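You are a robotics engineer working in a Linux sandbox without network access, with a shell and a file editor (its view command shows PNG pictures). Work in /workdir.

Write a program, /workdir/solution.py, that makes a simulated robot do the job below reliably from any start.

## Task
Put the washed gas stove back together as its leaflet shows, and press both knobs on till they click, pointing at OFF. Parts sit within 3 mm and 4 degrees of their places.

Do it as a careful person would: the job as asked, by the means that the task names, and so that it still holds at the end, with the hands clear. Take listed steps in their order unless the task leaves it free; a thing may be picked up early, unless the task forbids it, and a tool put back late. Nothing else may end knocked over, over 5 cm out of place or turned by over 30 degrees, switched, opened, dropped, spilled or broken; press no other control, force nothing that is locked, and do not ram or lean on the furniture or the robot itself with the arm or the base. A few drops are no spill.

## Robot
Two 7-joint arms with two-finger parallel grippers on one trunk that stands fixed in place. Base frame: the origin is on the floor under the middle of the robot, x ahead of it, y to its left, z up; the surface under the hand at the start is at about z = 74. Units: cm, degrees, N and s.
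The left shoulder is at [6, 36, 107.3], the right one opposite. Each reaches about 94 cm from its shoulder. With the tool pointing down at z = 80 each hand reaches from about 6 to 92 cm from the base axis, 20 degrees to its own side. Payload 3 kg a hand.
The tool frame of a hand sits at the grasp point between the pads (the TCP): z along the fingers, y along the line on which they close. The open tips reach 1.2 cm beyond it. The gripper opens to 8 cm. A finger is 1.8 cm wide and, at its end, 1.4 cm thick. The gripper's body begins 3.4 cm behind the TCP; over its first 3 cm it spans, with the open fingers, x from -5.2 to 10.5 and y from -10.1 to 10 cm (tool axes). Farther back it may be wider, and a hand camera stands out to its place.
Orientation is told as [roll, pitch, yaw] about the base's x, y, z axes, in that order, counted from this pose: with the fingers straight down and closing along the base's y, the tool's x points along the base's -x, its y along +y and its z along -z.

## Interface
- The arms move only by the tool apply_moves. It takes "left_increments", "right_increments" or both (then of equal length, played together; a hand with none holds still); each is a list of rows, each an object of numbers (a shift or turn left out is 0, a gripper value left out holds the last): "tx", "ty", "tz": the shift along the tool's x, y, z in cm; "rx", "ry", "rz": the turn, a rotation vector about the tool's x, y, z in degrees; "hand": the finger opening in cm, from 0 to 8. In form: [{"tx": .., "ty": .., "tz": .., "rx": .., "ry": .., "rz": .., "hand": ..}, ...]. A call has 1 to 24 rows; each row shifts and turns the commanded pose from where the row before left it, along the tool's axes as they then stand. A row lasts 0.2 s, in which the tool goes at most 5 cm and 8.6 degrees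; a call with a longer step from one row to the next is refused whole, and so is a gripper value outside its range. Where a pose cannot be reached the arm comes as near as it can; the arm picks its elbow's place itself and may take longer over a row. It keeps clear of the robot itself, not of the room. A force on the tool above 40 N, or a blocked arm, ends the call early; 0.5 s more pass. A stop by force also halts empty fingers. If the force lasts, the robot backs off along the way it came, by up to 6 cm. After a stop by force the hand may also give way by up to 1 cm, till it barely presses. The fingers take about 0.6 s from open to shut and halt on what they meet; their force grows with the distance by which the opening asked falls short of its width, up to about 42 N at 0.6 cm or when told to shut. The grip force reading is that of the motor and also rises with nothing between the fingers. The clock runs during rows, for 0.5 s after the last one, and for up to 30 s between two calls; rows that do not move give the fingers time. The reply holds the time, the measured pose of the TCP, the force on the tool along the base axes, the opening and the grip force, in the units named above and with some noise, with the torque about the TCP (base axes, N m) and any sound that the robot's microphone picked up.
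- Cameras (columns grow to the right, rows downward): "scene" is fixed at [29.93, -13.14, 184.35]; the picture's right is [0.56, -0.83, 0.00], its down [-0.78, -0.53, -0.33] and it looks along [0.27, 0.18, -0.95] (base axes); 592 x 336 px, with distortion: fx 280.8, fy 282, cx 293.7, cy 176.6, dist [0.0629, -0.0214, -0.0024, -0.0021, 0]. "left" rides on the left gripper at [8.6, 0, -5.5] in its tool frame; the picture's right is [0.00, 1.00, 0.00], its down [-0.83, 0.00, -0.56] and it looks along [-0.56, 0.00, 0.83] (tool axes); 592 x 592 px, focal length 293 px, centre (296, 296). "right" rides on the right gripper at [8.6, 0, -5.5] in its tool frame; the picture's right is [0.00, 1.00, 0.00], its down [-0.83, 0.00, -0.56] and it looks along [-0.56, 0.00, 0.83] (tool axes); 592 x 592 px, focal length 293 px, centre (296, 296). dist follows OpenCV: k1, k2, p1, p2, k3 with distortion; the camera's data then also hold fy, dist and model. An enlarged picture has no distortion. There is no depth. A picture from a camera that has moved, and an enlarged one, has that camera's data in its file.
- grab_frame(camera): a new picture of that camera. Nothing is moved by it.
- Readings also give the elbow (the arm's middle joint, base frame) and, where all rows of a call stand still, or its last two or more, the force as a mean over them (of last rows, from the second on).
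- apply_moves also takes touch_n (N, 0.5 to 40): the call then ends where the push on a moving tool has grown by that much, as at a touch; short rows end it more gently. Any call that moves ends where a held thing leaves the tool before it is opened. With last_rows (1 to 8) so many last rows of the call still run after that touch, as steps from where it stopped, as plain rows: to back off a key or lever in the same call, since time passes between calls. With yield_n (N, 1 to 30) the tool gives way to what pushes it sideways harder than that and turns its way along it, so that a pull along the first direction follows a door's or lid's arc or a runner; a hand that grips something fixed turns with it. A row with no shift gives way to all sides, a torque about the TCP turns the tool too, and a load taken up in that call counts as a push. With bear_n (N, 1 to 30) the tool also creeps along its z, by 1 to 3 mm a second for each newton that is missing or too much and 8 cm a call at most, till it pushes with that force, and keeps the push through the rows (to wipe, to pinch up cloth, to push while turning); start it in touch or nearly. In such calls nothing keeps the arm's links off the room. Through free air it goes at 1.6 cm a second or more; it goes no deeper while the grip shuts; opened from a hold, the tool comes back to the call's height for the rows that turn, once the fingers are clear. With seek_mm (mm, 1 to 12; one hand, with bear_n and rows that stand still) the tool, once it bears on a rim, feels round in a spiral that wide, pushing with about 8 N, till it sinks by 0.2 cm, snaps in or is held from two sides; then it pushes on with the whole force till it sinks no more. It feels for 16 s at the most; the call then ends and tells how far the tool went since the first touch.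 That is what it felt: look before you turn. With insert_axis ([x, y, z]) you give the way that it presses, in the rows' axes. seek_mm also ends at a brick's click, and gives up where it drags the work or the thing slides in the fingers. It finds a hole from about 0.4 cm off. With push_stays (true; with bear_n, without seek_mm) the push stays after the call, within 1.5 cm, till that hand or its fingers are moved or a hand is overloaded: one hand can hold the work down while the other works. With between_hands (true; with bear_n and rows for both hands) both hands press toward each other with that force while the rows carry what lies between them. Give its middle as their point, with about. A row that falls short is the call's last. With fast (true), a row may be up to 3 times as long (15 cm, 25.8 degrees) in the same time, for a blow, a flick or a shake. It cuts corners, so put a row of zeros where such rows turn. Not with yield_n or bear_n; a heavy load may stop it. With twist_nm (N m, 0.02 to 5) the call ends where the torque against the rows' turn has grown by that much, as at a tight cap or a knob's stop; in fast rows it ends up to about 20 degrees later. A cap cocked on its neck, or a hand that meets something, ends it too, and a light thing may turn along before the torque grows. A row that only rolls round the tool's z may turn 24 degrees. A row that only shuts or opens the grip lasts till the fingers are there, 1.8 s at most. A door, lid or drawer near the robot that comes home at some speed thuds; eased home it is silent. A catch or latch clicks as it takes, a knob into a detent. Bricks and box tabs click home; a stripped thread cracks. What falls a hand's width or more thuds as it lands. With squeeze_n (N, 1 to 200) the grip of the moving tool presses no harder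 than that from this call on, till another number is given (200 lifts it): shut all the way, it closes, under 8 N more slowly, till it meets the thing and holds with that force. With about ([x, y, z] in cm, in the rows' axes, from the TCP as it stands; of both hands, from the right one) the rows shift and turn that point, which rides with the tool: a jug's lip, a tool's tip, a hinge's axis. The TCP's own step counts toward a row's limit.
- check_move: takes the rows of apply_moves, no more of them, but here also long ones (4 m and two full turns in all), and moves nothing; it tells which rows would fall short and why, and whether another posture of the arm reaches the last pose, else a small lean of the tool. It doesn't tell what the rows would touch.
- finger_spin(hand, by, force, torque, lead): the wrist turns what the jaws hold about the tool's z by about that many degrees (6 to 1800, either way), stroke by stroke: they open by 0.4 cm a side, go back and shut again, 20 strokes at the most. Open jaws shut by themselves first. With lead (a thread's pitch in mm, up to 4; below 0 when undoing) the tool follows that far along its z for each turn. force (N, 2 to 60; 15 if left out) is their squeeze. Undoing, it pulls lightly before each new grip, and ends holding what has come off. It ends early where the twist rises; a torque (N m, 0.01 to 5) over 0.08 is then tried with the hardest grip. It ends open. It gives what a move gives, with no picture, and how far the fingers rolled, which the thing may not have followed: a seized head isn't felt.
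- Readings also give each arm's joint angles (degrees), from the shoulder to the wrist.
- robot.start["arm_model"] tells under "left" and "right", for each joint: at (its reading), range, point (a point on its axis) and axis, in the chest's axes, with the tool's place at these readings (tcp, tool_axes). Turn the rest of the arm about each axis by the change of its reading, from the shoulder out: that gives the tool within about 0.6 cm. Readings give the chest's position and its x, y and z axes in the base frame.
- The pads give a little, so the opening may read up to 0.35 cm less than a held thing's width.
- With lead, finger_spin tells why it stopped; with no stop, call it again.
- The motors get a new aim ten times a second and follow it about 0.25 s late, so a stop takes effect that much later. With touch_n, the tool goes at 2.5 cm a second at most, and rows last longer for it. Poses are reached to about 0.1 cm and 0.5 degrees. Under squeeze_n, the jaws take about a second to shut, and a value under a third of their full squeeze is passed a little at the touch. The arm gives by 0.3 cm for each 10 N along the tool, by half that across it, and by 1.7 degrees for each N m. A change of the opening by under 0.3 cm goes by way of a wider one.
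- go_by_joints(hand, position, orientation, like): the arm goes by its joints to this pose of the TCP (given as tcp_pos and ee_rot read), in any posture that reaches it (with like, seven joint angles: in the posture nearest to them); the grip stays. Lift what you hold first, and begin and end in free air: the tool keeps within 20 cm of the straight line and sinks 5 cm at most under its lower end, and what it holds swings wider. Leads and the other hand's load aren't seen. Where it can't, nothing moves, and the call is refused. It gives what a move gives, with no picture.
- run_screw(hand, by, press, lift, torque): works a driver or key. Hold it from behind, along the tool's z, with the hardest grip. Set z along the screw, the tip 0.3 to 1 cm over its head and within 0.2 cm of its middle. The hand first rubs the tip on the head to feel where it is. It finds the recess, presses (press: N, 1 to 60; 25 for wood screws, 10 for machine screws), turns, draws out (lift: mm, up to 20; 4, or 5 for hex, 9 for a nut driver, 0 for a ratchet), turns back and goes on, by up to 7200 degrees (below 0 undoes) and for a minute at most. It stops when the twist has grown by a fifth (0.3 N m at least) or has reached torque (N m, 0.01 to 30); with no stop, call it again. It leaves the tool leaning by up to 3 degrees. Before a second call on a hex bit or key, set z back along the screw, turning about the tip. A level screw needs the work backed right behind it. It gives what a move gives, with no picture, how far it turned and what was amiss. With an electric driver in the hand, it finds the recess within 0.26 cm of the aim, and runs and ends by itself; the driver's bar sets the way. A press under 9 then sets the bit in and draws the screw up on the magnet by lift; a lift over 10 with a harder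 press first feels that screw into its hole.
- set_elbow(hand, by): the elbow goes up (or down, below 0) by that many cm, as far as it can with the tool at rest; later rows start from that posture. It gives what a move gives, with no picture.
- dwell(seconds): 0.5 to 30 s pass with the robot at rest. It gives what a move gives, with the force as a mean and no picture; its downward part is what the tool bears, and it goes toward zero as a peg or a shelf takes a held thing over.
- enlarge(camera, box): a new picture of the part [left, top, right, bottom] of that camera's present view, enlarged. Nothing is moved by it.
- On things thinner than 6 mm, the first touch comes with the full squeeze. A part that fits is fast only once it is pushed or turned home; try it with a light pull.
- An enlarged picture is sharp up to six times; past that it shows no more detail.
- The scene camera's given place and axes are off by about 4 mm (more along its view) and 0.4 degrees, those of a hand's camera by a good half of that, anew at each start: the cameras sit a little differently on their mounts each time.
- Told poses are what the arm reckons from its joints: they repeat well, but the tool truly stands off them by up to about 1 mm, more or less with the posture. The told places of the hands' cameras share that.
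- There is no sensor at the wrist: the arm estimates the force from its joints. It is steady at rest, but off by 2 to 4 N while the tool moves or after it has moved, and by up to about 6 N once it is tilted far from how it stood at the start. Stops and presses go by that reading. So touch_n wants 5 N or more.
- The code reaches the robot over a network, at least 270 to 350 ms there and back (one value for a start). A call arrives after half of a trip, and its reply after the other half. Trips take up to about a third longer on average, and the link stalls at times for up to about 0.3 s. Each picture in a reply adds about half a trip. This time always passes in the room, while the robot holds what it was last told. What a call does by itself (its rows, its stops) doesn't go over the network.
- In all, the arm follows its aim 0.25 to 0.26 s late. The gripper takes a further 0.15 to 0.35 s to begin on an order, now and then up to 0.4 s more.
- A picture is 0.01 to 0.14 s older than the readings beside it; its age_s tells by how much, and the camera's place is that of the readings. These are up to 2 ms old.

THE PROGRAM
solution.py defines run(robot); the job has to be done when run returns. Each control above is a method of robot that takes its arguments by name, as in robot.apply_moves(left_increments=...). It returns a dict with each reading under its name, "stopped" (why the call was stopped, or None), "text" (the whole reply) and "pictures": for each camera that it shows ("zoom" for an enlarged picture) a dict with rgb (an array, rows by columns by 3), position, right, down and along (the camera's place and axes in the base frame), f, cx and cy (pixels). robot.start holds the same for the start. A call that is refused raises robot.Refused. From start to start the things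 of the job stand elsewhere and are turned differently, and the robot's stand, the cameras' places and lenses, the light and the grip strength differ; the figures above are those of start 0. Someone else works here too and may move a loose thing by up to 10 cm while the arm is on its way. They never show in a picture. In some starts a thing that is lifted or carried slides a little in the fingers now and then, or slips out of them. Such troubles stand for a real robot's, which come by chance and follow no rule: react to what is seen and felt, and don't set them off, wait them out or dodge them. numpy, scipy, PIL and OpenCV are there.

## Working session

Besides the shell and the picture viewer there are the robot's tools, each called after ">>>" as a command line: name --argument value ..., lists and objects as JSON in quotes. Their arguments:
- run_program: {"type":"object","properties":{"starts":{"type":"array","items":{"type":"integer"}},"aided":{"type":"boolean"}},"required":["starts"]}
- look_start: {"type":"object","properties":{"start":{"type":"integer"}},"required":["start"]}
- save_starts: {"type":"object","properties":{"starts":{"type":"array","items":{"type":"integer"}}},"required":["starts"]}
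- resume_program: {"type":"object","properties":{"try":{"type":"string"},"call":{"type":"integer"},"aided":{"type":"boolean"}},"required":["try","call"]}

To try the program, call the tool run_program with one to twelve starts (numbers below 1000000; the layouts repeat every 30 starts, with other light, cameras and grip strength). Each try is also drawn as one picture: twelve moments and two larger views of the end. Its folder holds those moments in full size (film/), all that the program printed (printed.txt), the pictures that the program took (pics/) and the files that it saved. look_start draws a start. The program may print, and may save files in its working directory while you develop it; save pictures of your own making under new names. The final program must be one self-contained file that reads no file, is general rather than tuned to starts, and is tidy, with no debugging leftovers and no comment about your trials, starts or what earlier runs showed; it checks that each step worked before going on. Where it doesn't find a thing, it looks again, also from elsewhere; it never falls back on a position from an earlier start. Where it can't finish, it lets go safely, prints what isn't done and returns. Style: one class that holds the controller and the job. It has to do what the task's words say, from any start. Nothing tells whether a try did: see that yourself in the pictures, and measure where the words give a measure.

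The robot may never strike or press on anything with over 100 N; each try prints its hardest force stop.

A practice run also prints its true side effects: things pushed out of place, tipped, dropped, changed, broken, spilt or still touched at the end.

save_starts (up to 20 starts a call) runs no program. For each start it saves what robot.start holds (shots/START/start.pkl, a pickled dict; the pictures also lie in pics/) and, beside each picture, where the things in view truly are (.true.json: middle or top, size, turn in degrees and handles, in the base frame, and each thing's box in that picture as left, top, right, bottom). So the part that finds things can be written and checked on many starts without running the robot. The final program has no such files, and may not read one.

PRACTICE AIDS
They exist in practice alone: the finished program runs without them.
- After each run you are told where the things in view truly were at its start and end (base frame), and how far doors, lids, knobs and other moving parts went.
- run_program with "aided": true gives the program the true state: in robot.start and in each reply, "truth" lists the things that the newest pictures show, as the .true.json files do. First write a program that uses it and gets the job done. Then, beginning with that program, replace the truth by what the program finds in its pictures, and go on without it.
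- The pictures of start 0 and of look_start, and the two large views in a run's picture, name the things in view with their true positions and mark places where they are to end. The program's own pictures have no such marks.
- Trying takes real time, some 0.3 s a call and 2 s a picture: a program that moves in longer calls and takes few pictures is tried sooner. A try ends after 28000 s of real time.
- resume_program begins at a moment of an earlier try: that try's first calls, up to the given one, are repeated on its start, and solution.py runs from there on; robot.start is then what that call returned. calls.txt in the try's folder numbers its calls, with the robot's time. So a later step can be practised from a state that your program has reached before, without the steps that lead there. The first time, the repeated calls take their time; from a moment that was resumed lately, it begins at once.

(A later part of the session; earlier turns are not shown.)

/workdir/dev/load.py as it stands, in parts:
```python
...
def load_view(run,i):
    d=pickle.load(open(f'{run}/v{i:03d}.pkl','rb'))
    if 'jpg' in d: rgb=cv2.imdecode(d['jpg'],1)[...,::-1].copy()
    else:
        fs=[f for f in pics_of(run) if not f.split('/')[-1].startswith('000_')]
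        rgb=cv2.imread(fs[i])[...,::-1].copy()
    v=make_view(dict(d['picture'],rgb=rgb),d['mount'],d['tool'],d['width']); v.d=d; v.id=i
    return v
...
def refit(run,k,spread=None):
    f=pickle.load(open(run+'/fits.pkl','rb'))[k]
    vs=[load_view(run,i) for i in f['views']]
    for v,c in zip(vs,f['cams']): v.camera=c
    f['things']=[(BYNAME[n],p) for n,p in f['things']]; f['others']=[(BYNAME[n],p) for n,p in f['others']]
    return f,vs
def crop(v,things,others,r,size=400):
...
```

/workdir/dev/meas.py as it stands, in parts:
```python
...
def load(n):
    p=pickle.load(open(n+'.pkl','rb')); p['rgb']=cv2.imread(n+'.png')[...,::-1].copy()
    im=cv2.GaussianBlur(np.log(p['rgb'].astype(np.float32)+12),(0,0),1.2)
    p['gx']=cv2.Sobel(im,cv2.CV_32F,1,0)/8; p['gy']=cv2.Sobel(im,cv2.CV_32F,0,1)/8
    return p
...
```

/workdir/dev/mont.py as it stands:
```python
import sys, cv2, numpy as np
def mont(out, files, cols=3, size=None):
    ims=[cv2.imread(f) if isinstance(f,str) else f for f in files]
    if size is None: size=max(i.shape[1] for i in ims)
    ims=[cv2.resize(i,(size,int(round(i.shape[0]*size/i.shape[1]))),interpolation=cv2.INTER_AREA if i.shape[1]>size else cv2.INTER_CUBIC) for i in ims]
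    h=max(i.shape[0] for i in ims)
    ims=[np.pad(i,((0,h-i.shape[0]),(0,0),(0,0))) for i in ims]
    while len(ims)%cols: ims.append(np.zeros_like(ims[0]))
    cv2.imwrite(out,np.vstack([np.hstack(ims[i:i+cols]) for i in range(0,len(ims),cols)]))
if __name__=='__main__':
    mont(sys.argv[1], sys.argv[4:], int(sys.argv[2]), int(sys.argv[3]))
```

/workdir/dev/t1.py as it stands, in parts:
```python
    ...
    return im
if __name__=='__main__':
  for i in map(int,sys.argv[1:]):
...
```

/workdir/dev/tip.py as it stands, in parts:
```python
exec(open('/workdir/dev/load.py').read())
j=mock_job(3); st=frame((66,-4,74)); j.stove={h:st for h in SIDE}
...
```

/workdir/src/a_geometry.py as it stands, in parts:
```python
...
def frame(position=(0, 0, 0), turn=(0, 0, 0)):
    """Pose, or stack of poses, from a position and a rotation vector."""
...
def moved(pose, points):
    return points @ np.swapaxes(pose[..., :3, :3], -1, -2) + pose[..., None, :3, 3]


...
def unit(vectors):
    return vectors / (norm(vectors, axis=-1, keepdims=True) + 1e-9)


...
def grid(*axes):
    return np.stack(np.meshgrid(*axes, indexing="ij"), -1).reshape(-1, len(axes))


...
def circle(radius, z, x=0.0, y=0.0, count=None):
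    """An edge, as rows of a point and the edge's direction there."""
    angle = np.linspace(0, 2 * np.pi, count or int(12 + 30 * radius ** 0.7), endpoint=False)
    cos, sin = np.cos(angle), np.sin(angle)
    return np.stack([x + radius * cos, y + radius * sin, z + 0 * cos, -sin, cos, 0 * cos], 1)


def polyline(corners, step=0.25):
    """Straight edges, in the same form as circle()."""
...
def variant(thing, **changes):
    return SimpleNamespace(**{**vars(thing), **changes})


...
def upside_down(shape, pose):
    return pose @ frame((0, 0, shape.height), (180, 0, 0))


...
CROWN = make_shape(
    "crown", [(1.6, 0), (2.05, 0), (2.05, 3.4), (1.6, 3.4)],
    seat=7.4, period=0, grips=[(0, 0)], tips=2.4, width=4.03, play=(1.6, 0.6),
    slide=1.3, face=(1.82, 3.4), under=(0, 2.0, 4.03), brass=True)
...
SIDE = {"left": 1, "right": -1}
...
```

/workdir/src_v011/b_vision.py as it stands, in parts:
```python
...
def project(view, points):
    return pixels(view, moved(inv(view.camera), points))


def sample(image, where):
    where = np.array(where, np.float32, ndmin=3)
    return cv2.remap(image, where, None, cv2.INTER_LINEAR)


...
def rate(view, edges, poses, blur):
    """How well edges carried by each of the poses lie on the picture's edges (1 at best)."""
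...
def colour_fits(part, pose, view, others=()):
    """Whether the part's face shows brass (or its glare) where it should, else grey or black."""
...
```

View /tmp/a.png

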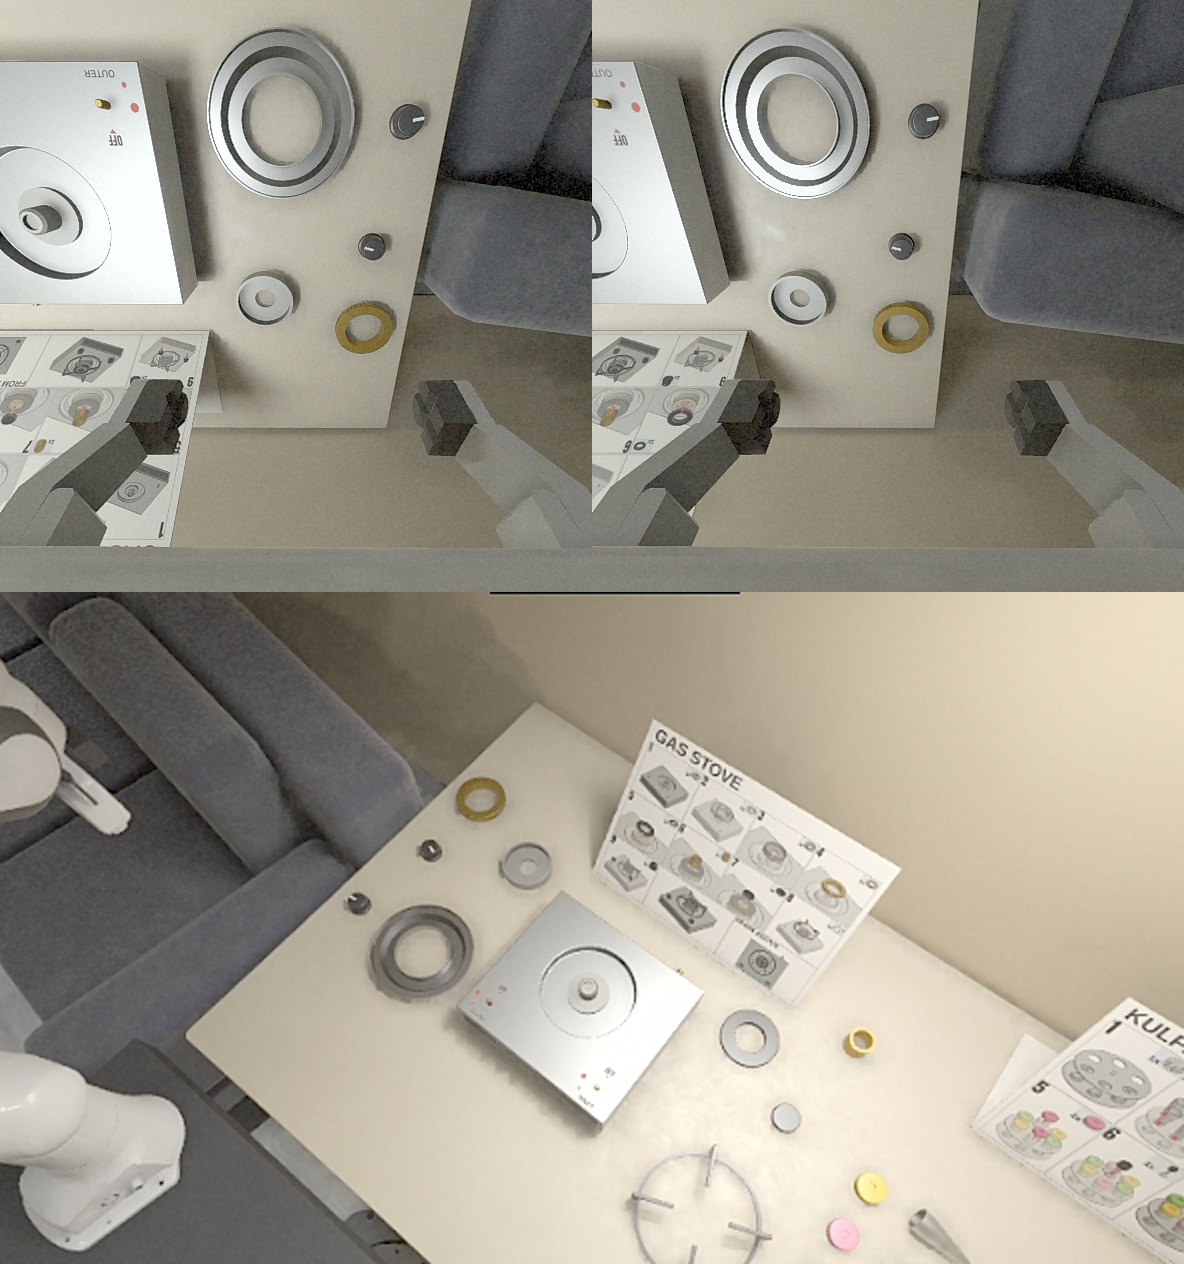

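```bash
cd /workdir && sed -i "s/if not f.split('\/')\[-1\].startswith('000_')\]/if not f.split('\/')[-1].startswith('000_') and '_scene' not in f]/" dev/load.py && cat > dev/dense.py <<'E'
exec(open('/workdir/dev/load.py').read())
def dense(first, second, block=15, blur=1.0):
    baseline = second.camera[:3, 3] - first.camera[:3, 3]
    right = baseline / norm(baseline)
    down = unit(np.cross(first.camera[:3, 2], right))
    axes = np.stack([right, down, np.cross(right, down)], 1)
    span = 16 * int(first.f * norm(baseline) / 14 / 16 + 1)
    lens = np.array([[first.f, 0, first.centre[0]], [0, first.f, first.centre[1]], [0, 0, 1]])
    wide = lens + [[0, 0, span], [0, 0, 0], [0, 0, 0]]
    size = (first.rgb.shape[1] + span, first.rgb.shape[0])
    greys, marks = [], []
    for view in (first, second):
        warp = wide @ axes.T @ view.camera[:3, :3] @ inv(lens)
        lg = np.log(view.rgb.astype(np.float32).mean(2)+16)
        g = cv2.GaussianBlur(lg,(0,0),blur)-cv2.GaussianBlur(lg,(0,0),8)
        grey = np.uint8(np.clip(128+1000*g,0,255))
        greys.append(cv2.warpPerspective(grey, warp, size))
        marks.append(cv2.warpPerspective(cv2.erode(view.open, np.ones((9, 9))), warp, size, flags=cv2.INTER_NEAREST))
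    matcher = cv2.StereoSGBM_create(0, span, block, P1=8*block**2, P2=64*block**2, disp12MaxDiff=1, preFilterCap=31, uniquenessRatio=10, speckleWindowSize=400, speckleRange=1)
    disparity = matcher.compute(*greys) / 16
    row, column = np.nonzero((marks[0] > 0) & (disparity > 15))
    shift = disparity[row, column]
    both = marks[1][row, np.maximum(np.round(column - shift), 0).astype(int)] > 0
    rays = np.c_[column, row, np.ones(len(row))] @ inv(wide).T @ axes.T
    points = (first.camera[:3, 3] + rays * (first.f * norm(baseline) / shift)[:, None])[both]
    im=np.zeros(disparity.shape+(3,),np.uint8)
    im[row[both],column[both]]=cv2.applyColorMap(np.uint8(np.clip((points[:,2]-64)/32*255,0,255))[:,None],cv2.COLORMAP_JET)[:,0]
    return points,im[:,span:],greys[0][:,span:]
if __name__=='__main__':
    rows=[]
    for run in sys.argv[1:]:
        a,b=load_view('runs/'+run,0),load_view('runs/'+run,1)
        t=time.time(); p,im,g=dense(a,b); print(run,time.time()-t)
        top=np.zeros((592,592,3),np.uint8)
        q=p[np.argsort(p[:,2])]; u=np.int32(592-6*q[:,1]-100); v=np.int32(700-6*q[:,0]); ok=(u>=0)&(u<592)&(v>=0)&(v<592)
        top[v[ok],u[ok]]=cv2.applyColorMap(np.uint8(np.clip((q[ok,2]-64)/32*255,0,255))[:,None],cv2.COLORMAP_JET)[:,0]
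        for y in range(0,80,10): cv2.putText(top,str(y),(492-6*y,588),0,.4,(255,255,255)); cv2.line(top,(492-6*y,570),(492-6*y,578),(255,255,255))
        for x in range(30,110,10): cv2.putText(top,str(x),(2,700-6*x),0,.4,(255,255,255))
        rows.append(np.hstack([cv2.cvtColor(g,8),im,top]))
    cv2.imwrite('/tmp/a.png',cv2.resize(np.vstack(rows),None,fx=.75,fy=.75,interpolation=cv2.INTER_AREA))
E
python3 dev/dense.py 012_start9 011_start15 010_start8
```

```text
012_start9 0.1636524200439453
011_start15 0.16524171829223633
010_start8 0.1697840690612793
```

View /tmp/a.png

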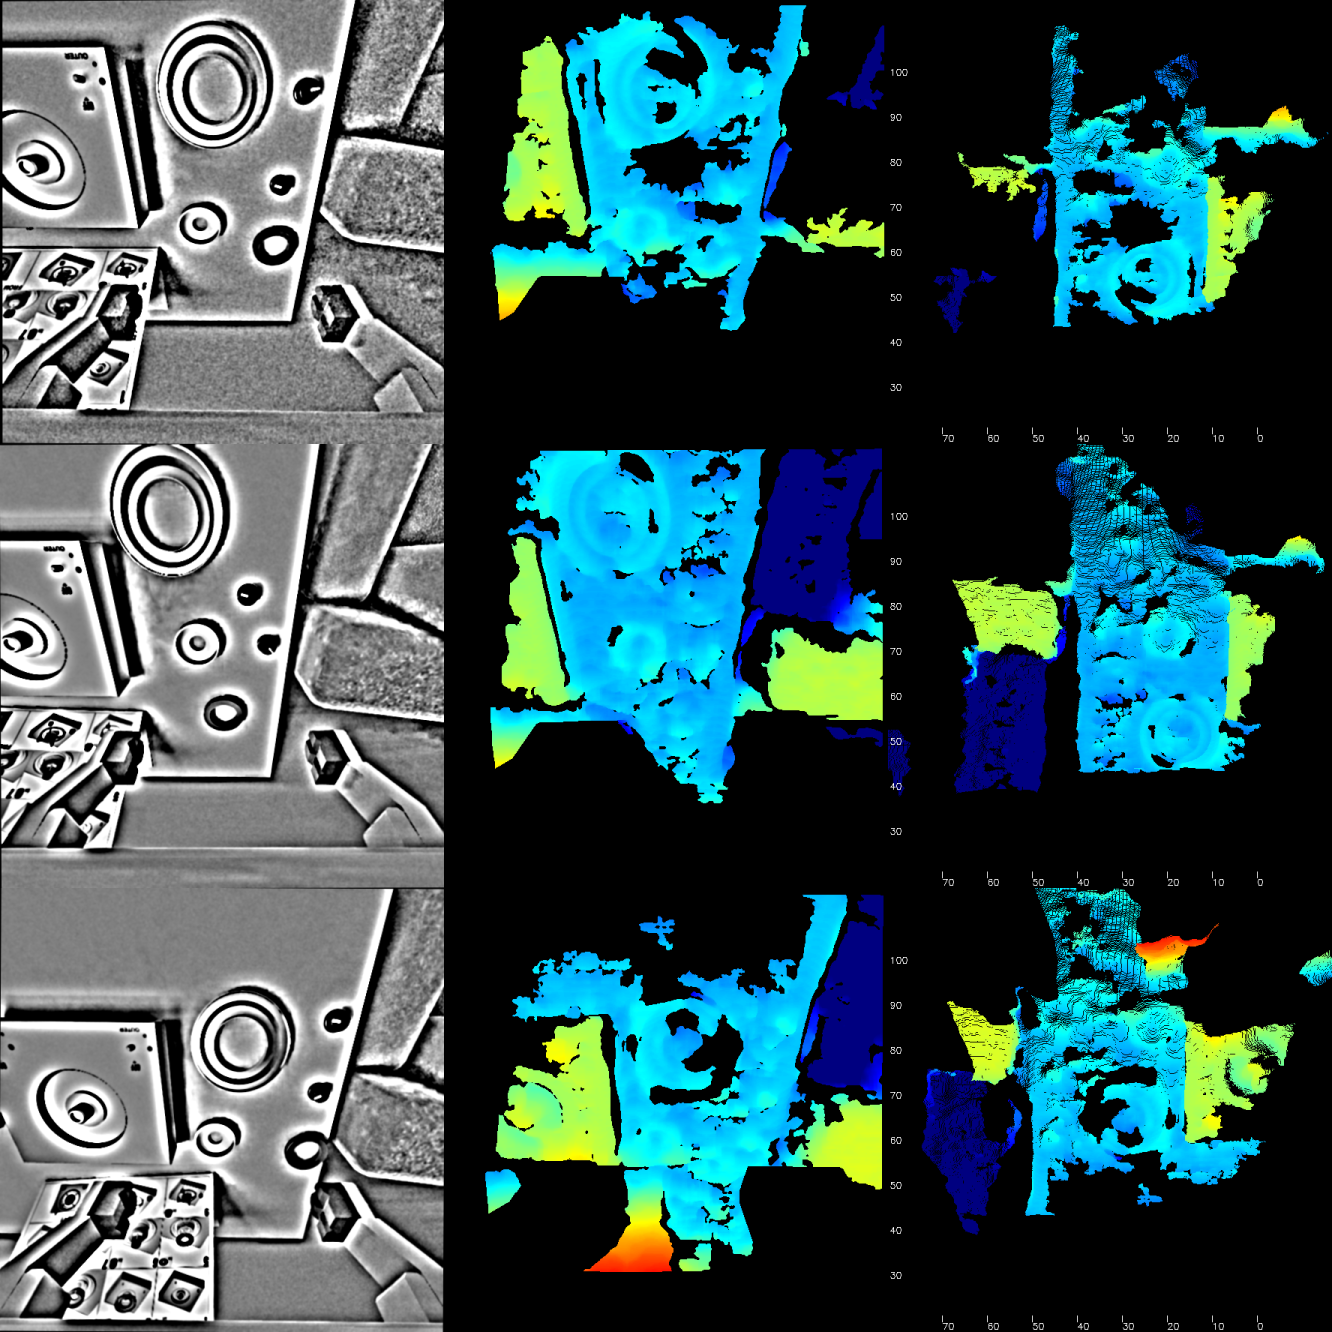

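```bash
cd /workdir && cat > dev/edge.py <<'E'
exec(open('/workdir/dev/dense.py').read().split("if __name__")[0])
for run in sorted(glob.glob('runs/0[01][01289]_start*')):
    if not glob.glob(run+'/job.pkl') or run<'runs/008': continue
    j=pickle.load(open(run+'/job.pkl','rb')); st=j['stove']['left']
    out=[]
    for hand,ids in (('left',(0,1)),('right',(2,3))):
        vs=[load_view(run,i) for i in ids]
        for v in vs: v.camera=v.told@j['mount'][hand]
        line=polyline([(-20,0,0),(20,0,0)],0.5)
        off=SIDE[hand]*np.arange(20,70,0.2)
        sc=np.min([rate(v,line,st@frame(grid([0],off,[0])),2) for v in vs],0)
        k=sc.argmax(); rest=sc[abs(off-off[k])>2].max()
        out.append('%s %.1f %.2f (next %.2f)'%(hand,off[k],sc[k],rest))
        if hand=='left':
            p=moved(inv(st),dense(*vs)[0]); q=p[(p[:,1]>off[k])&(p[:,2]>6.5)&(p[:,2]<15)]
            if len(q)>200: out.append('sofa x %.0f..%.0f y %.1f z %.1f/%.1f n%d'%(*np.percentile(q[:,0],(1,99)),np.percentile(q[:,1],.5),*np.percentile(q[:,2],(50,98)),len(q)))
    print(run[5:],F(st),*out,sep=' | ')
E
python3 dev/edge.py
```

```text
008_start0 | (65.24 10.92 73.81 h-0.0 l0.0) | left 48.0 0.66 (next 0.09) | right -57.2 0.11 (next 0.09)
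008_start3 | (65.36 -4.00 73.83 h0.1 l0.0) | left 48.0 0.72 (next 0.09) | sofa x 2..16 y 53.0 z 8.2/8.8 n6769 | right -57.6 0.12 (next 0.09)
008_start4 | (70.36 -4.06 73.80 h0.2 l0.0) | left 48.0 0.71 (next 0.09) | sofa x -1..15 y 52.7 z 8.2/8.5 n11767 | right -57.6 0.13 (next 0.09)
009_start1 | (65.29 -4.05 73.84 h0.1 l0.0) | left 48.0 0.71 (next 0.09) | sofa x -0..15 y 52.9 z 8.0/8.8 n11807 | right -22.0 0.11 (next 0.10)
009_start2 | (65.22 -3.98 73.80 h-0.0 l0.0) | left 48.0 0.71 (next 0.08) | sofa x 3..17 y 54.1 z 8.1/10.0 n7497 | right -53.8 0.10 (next 0.10)
009_start6 | (65.31 6.02 73.97 h0.4 l0.0) | left 48.0 0.64 (next 0.11) | sofa x 9..15 y 52.2 z 8.0/8.9 n1373 | right -57.6 0.13 (next 0.08)
009_start7 | (75.22 10.93 73.91 h0.1 l0.0) | left 48.0 0.65 (next 0.08) | sofa x 4..14 y 50.8 z 7.5/8.3 n2194 | right -57.6 0.15 (next 0.10)
010_start10 | (70.25 0.87 73.86 h0.1 l0.0) | left 48.0 0.64 (next 0.11) | sofa x -1..17 y 52.6 z 8.1/8.7 n7305 | right -57.4 0.13 (next 0.08)
010_start11 | (65.30 5.96 73.76 h0.2 l0.0) | left 48.0 0.71 (next 0.07) | sofa x 8..16 y 52.7 z 8.1/9.2 n1617 | right -57.4 0.12 (next 0.08)
010_start12 | (65.32 -3.90 73.80 h0.1 l0.0) | left 48.0 0.70 (next 0.09) | sofa x 0..16 y 53.1 z 8.1/8.6 n10238 | right -23.6 0.13 (next 0.10)
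010_start5 | (65.24 0.81 73.79 h-0.2 l0.0) | left 48.0 0.63 (next 0.07) | sofa x 2..15 y 53.8 z 8.0/9.0 n3324 | right -57.4 0.12 (next 0.10)
010_start8 | (75.31 0.94 73.86 h-0.1 l0.0) | left 48.0 0.53 (next 0.09) | sofa x -1..15 y 52.7 z 8.0/8.3 n7168 | right -57.6 0.14 (next 0.09)
010_start9 | (65.31 -4.12 73.81 h0.0 l0.0) | left 48.0 0.70 (next 0.11) | sofa x 5..17 y 53.3 z 8.1/9.0 n3843 | right -57.4 0.13 (next 0.10)
011_start13 | (65.34 1.05 73.95 h0.1 l0.0) | left 48.0 0.67 (next 0.08) | sofa x 3..17 y 52.6 z 8.1/8.7 n4389 | right -57.6 0.14 (next 0.09)
011_start14 | (65.36 1.02 73.71 h-0.1 l0.0) | left 48.0 0.64 (next 0.08) | sofa x -0..15 y 52.1 z 7.9/8.4 n7081 | right -57.4 0.13 (next 0.09)
011_start15 | (70.25 -9.06 73.70 h-0.2 l0.0) | left 48.0 0.67 (next 0.11) | sofa x -1..16 y 53.5 z 8.1/8.5 n14064 | right -48.8 0.09 (next 0.08)
011_start16 | (65.36 -4.05 73.85 h0.2 l0.0) | left 48.0 0.65 (next 0.10) | sofa x 4..16 y 50.0 z 8.0/8.6 n7152 | right -53.6 0.10 (next 0.09)
011_start17 | (65.24 -4.08 73.82 h-0.3 l0.0) | left 48.0 0.71 (next 0.11) | sofa x 6..16 y 53.6 z 7.9/8.5 n5614 | right -57.6 0.10 (next 0.10)
011_start18 | (70.33 -4.11 73.79 h0.1 l0.0) | left 48.0 0.68 (next 0.08) | sofa x -1..15 y 52.7 z 8.2/8.6 n12167 | right -57.4 0.12 (next 0.09)
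012_start12 | (65.32 -3.90 73.80 h0.0 l0.0) | left 48.0 0.71 (next 0.09) | sofa x 0..15 y 53.1 z 8.1/8.5 n9053 | right -23.6 0.14 (next 0.10)
012_start3 | (65.37 -4.01 73.81 h0.0 l0.0) | left 48.0 0.72 (next 0.09) | sofa x 0..17 y 53.5 z 8.1/8.7 n7954 | right -57.6 0.13 (next 0.09)
012_start7 | (75.23 10.92 73.91 h0.0 l0.0) | left 48.0 0.67 (next 0.08) | sofa x 3..15 y 52.5 z 7.5/8.4 n2040 | right -57.6 0.14 (next 0.10)
012_start9 | (65.31 -4.12 73.79 h-0.0 l0.0) | left 48.0 0.69 (next 0.11) | sofa x 7..17 y 54.3 z 8.0/8.9 n3071 | right -57.4 0.13 (next 0.10)
```

```bash
cd /workdir && awk -F'[][ ]' '$2>=177 && $2<=190' runs/012_start3/log.txt | cut -c1-220
```

```text
[177 490s] LOWER right crown => True tool (70.30 -30.31 76.47 h-75.5 l54.6) w 4.06 J [-15, 58, 10, 82, 43, 73, 42] cpu 0
[179 494s] LET_GO right 0.6 => None tool (70.32 -30.30 79.98 h-75.5 l54.6) w 4.64 J [-15, 54, 10, 84, 43, 74, 44] cpu 0
[179 494s] PUT right crown => [ 69.27 -26.64  76.38]  cpu 0
[179 494s] BRING crown (69.48 -26.69 73.94 h-0.0 l0.0) => [right [[ 69.27 -26.64  76.38] [ 69.48 -26.69  73.94]]]  cpu 3
[183 502s]    fit 192 spot crown [65, 66] (55.27 -39.04 73.95 h0.0 l0.0) -> (55.24 -38.87 73.95 h0.0 l0.0) q0.41 TRUE [68.7, -28.8, 76.1] h106 l90 foot 73.9
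[185 508s]    fit 193 spot_fallen crown [65, 66, 67] (68.29 -27.18 76.00 h-77.1 l89.0) -> (68.07 -27.08 75.97 h-74.9 l89.8) q0.72 TRUE [68.7, -28.8, 76.1] h106 l90 foot 73.9
[185 508s]    fit 194 spot_fallen crown [65, 66, 67] (68.07 -27.08 75.97 h-74.9 l89.8) -> (68.07 -27.08 75.97 h-74.8 l89.8) q0.72 TRUE [68.7, -28.8, 76.1] h106 l90 foot 73.9
[185 508s]    fit 195 spot_fallen crown [65, 66, 67] (69.04 -30.50 76.00 h102.9 l89.0) -> (68.95 -30.36 75.97 h104.9 l90.1) q0.72 TRUE [68.7, -28.8, 76.1] h106 l90 foot 73.9
[185 508s]    fit 196 spot_fallen crown [65, 66, 67] (68.95 -30.36 75.97 h104.9 l90.1) -> (68.95 -30.36 75.97 h105.0 l90.2) q0.72 TRUE [68.7, -28.8, 76.1] h106 l90 foot 73.9
[185 508s]    fit 197 spot_fallen crown [65, 66, 67] (67.90 -26.82 76.66 h-77.1 l102.0) -> (68.06 -27.07 75.99 h-74.5 l90.4) q0.71 TRUE [68.7, -28.8, 76.1] h106 l90 foot 73.9
[185 508s]    fit 198 spot_fallen crown [65, 66, 67] (68.06 -27.07 75.99 h-74.5 l90.4) -> (68.07 -27.08 75.97 h-74.5 l89.9) q0.72 TRUE [68.7, -28.8, 76.1] h106 l90 foot 73.9
[185 508s]    fit 199 spot_fallen crown [65, 66, 67] (68.64 -30.06 76.66 h102.9 l102.0) -> (68.95 -30.38 76.01 h105.0 l91.1) q0.71 TRUE [68.7, -28.8, 76.1] h106 l90 foot 73.9
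[185 508s]    fit 200 spot_fallen crown [65, 66, 67] (68.95 -30.38 76.01 h105.0 l91.1) -> (68.95 -30.36 75.98 h105.2 l90.2) q0.72 TRUE [68.7, -28.8, 76.1] h106 l90 foot 73.9
[189 527s]    fit 201 inspect crown [68, 69] (68.07 -27.08 75.97 h-74.8 l89.8) -> (68.05 -27.10 76.13 h-74.2 l90.2) q0.82 TRUE [68.7, -28.8, 76.1] h106 l90 foot 73.9
[189 527s]    fit 202 inspect crown [68, 69] (68.95 -30.36 75.97 h105.0 l90.2) -> (68.96 -30.37 76.12 h105.5 l89.8) q0.82 TRUE [68.7, -28.8, 76.1] h106 l90 foot 73.9
[189 527s]    fit 203 inspect crown [68, 69] (68.07 -27.08 75.97 h-74.5 l89.9) -> (68.05 -27.10 76.13 h-73.8 l90.2) q0.82 TRUE [68.7, -28.8, 76.1] h106 l90 foot 73.9
[189 527s]    fit 204 inspect crown [68, 69] (68.95 -30.36 75.98 h105.2 l90.2) -> (68.96 -30.37 76.12 h105.7 l89.8) q0.81 TRUE [68.7, -28.8, 76.1] h106 l90 foot 73.9
[189 527s]    fit 205 inspect crown [68, 69] (68.95 -30.36 75.97 h104.6 l90.1) -> (68.96 -30.37 76.12 h105.0 l89.8) q0.81 TRUE [68.7, -28.8, 76.1] h106 l90 foot 73.9
[189 527s] LOOK_FOR crown [ 69.27 -26.64  76.38] => None  cpu 13
```

```bash
cd /workdir && cat > dev/col.py <<'E'
exec(open('/workdir/dev/load.py').read())
run='runs/012_start3'
f,vs=refit(run,202); pose=f['result'][0]
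for face in ((1.82,3.4),(1.82,2.8),(1.82,1.7)):
    for v in vs:
        for p in (pose,upside_down(CROWN,pose)):
            pts=moved(p,circle(*face)[:,:3]); print(face,np.median(sample(v.rgb,project(v,pts))[0],axis=0),colour_fits(variant(CROWN,face=face),p,v))
cv2.imwrite('/tmp/a.png',np.hstack([crop(v,[(CROWN,pose)],[],4) for v in vs]))
bad={3.4:0,2.8:0,1.7:0}; n=0
for run in sorted(glob.glob('runs/01[01]_start*')):
    fits=pickle.load(open(run+'/fits.pkl','rb'))
    for k,f in enumerate(fits):
        if f['things'][0][0]=='crown' and f['result'][1]>0.6 and f['who'] in('spot','inspect'):
            f,vs=refit(run,k)
            for v in vs:
                n+=1
                for z in bad: bad[z]+=not colour_fits(variant(CROWN,face=(1.82,z)),f['result'][0],v,f['others'])
print(n,bad)
E
python3 dev/col.py
```

```text
(1.82, 3.4) [102.  70.  21.] True
(1.82, 3.4) [86. 68. 46.] False
(1.82, 3.4) [87. 65. 35.] True
(1.82, 3.4) [114.  79.  27.] True
(1.82, 2.8) [102.  71.  22.] True
(1.82, 2.8) [94. 66. 21.] True
(1.82, 2.8) [102.  71.  22.] True
(1.82, 2.8) [113.  78.  26.] True
(1.82, 1.7) [104.  71.  21.] True
(1.82, 1.7) [104.  71.  21.] True
(1.82, 1.7) [110.  75.  25.] True
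(1.82, 1.7) [110.  75.  25.] True
126 {3.4: 1, 2.8: 3, 1.7: 0}
```

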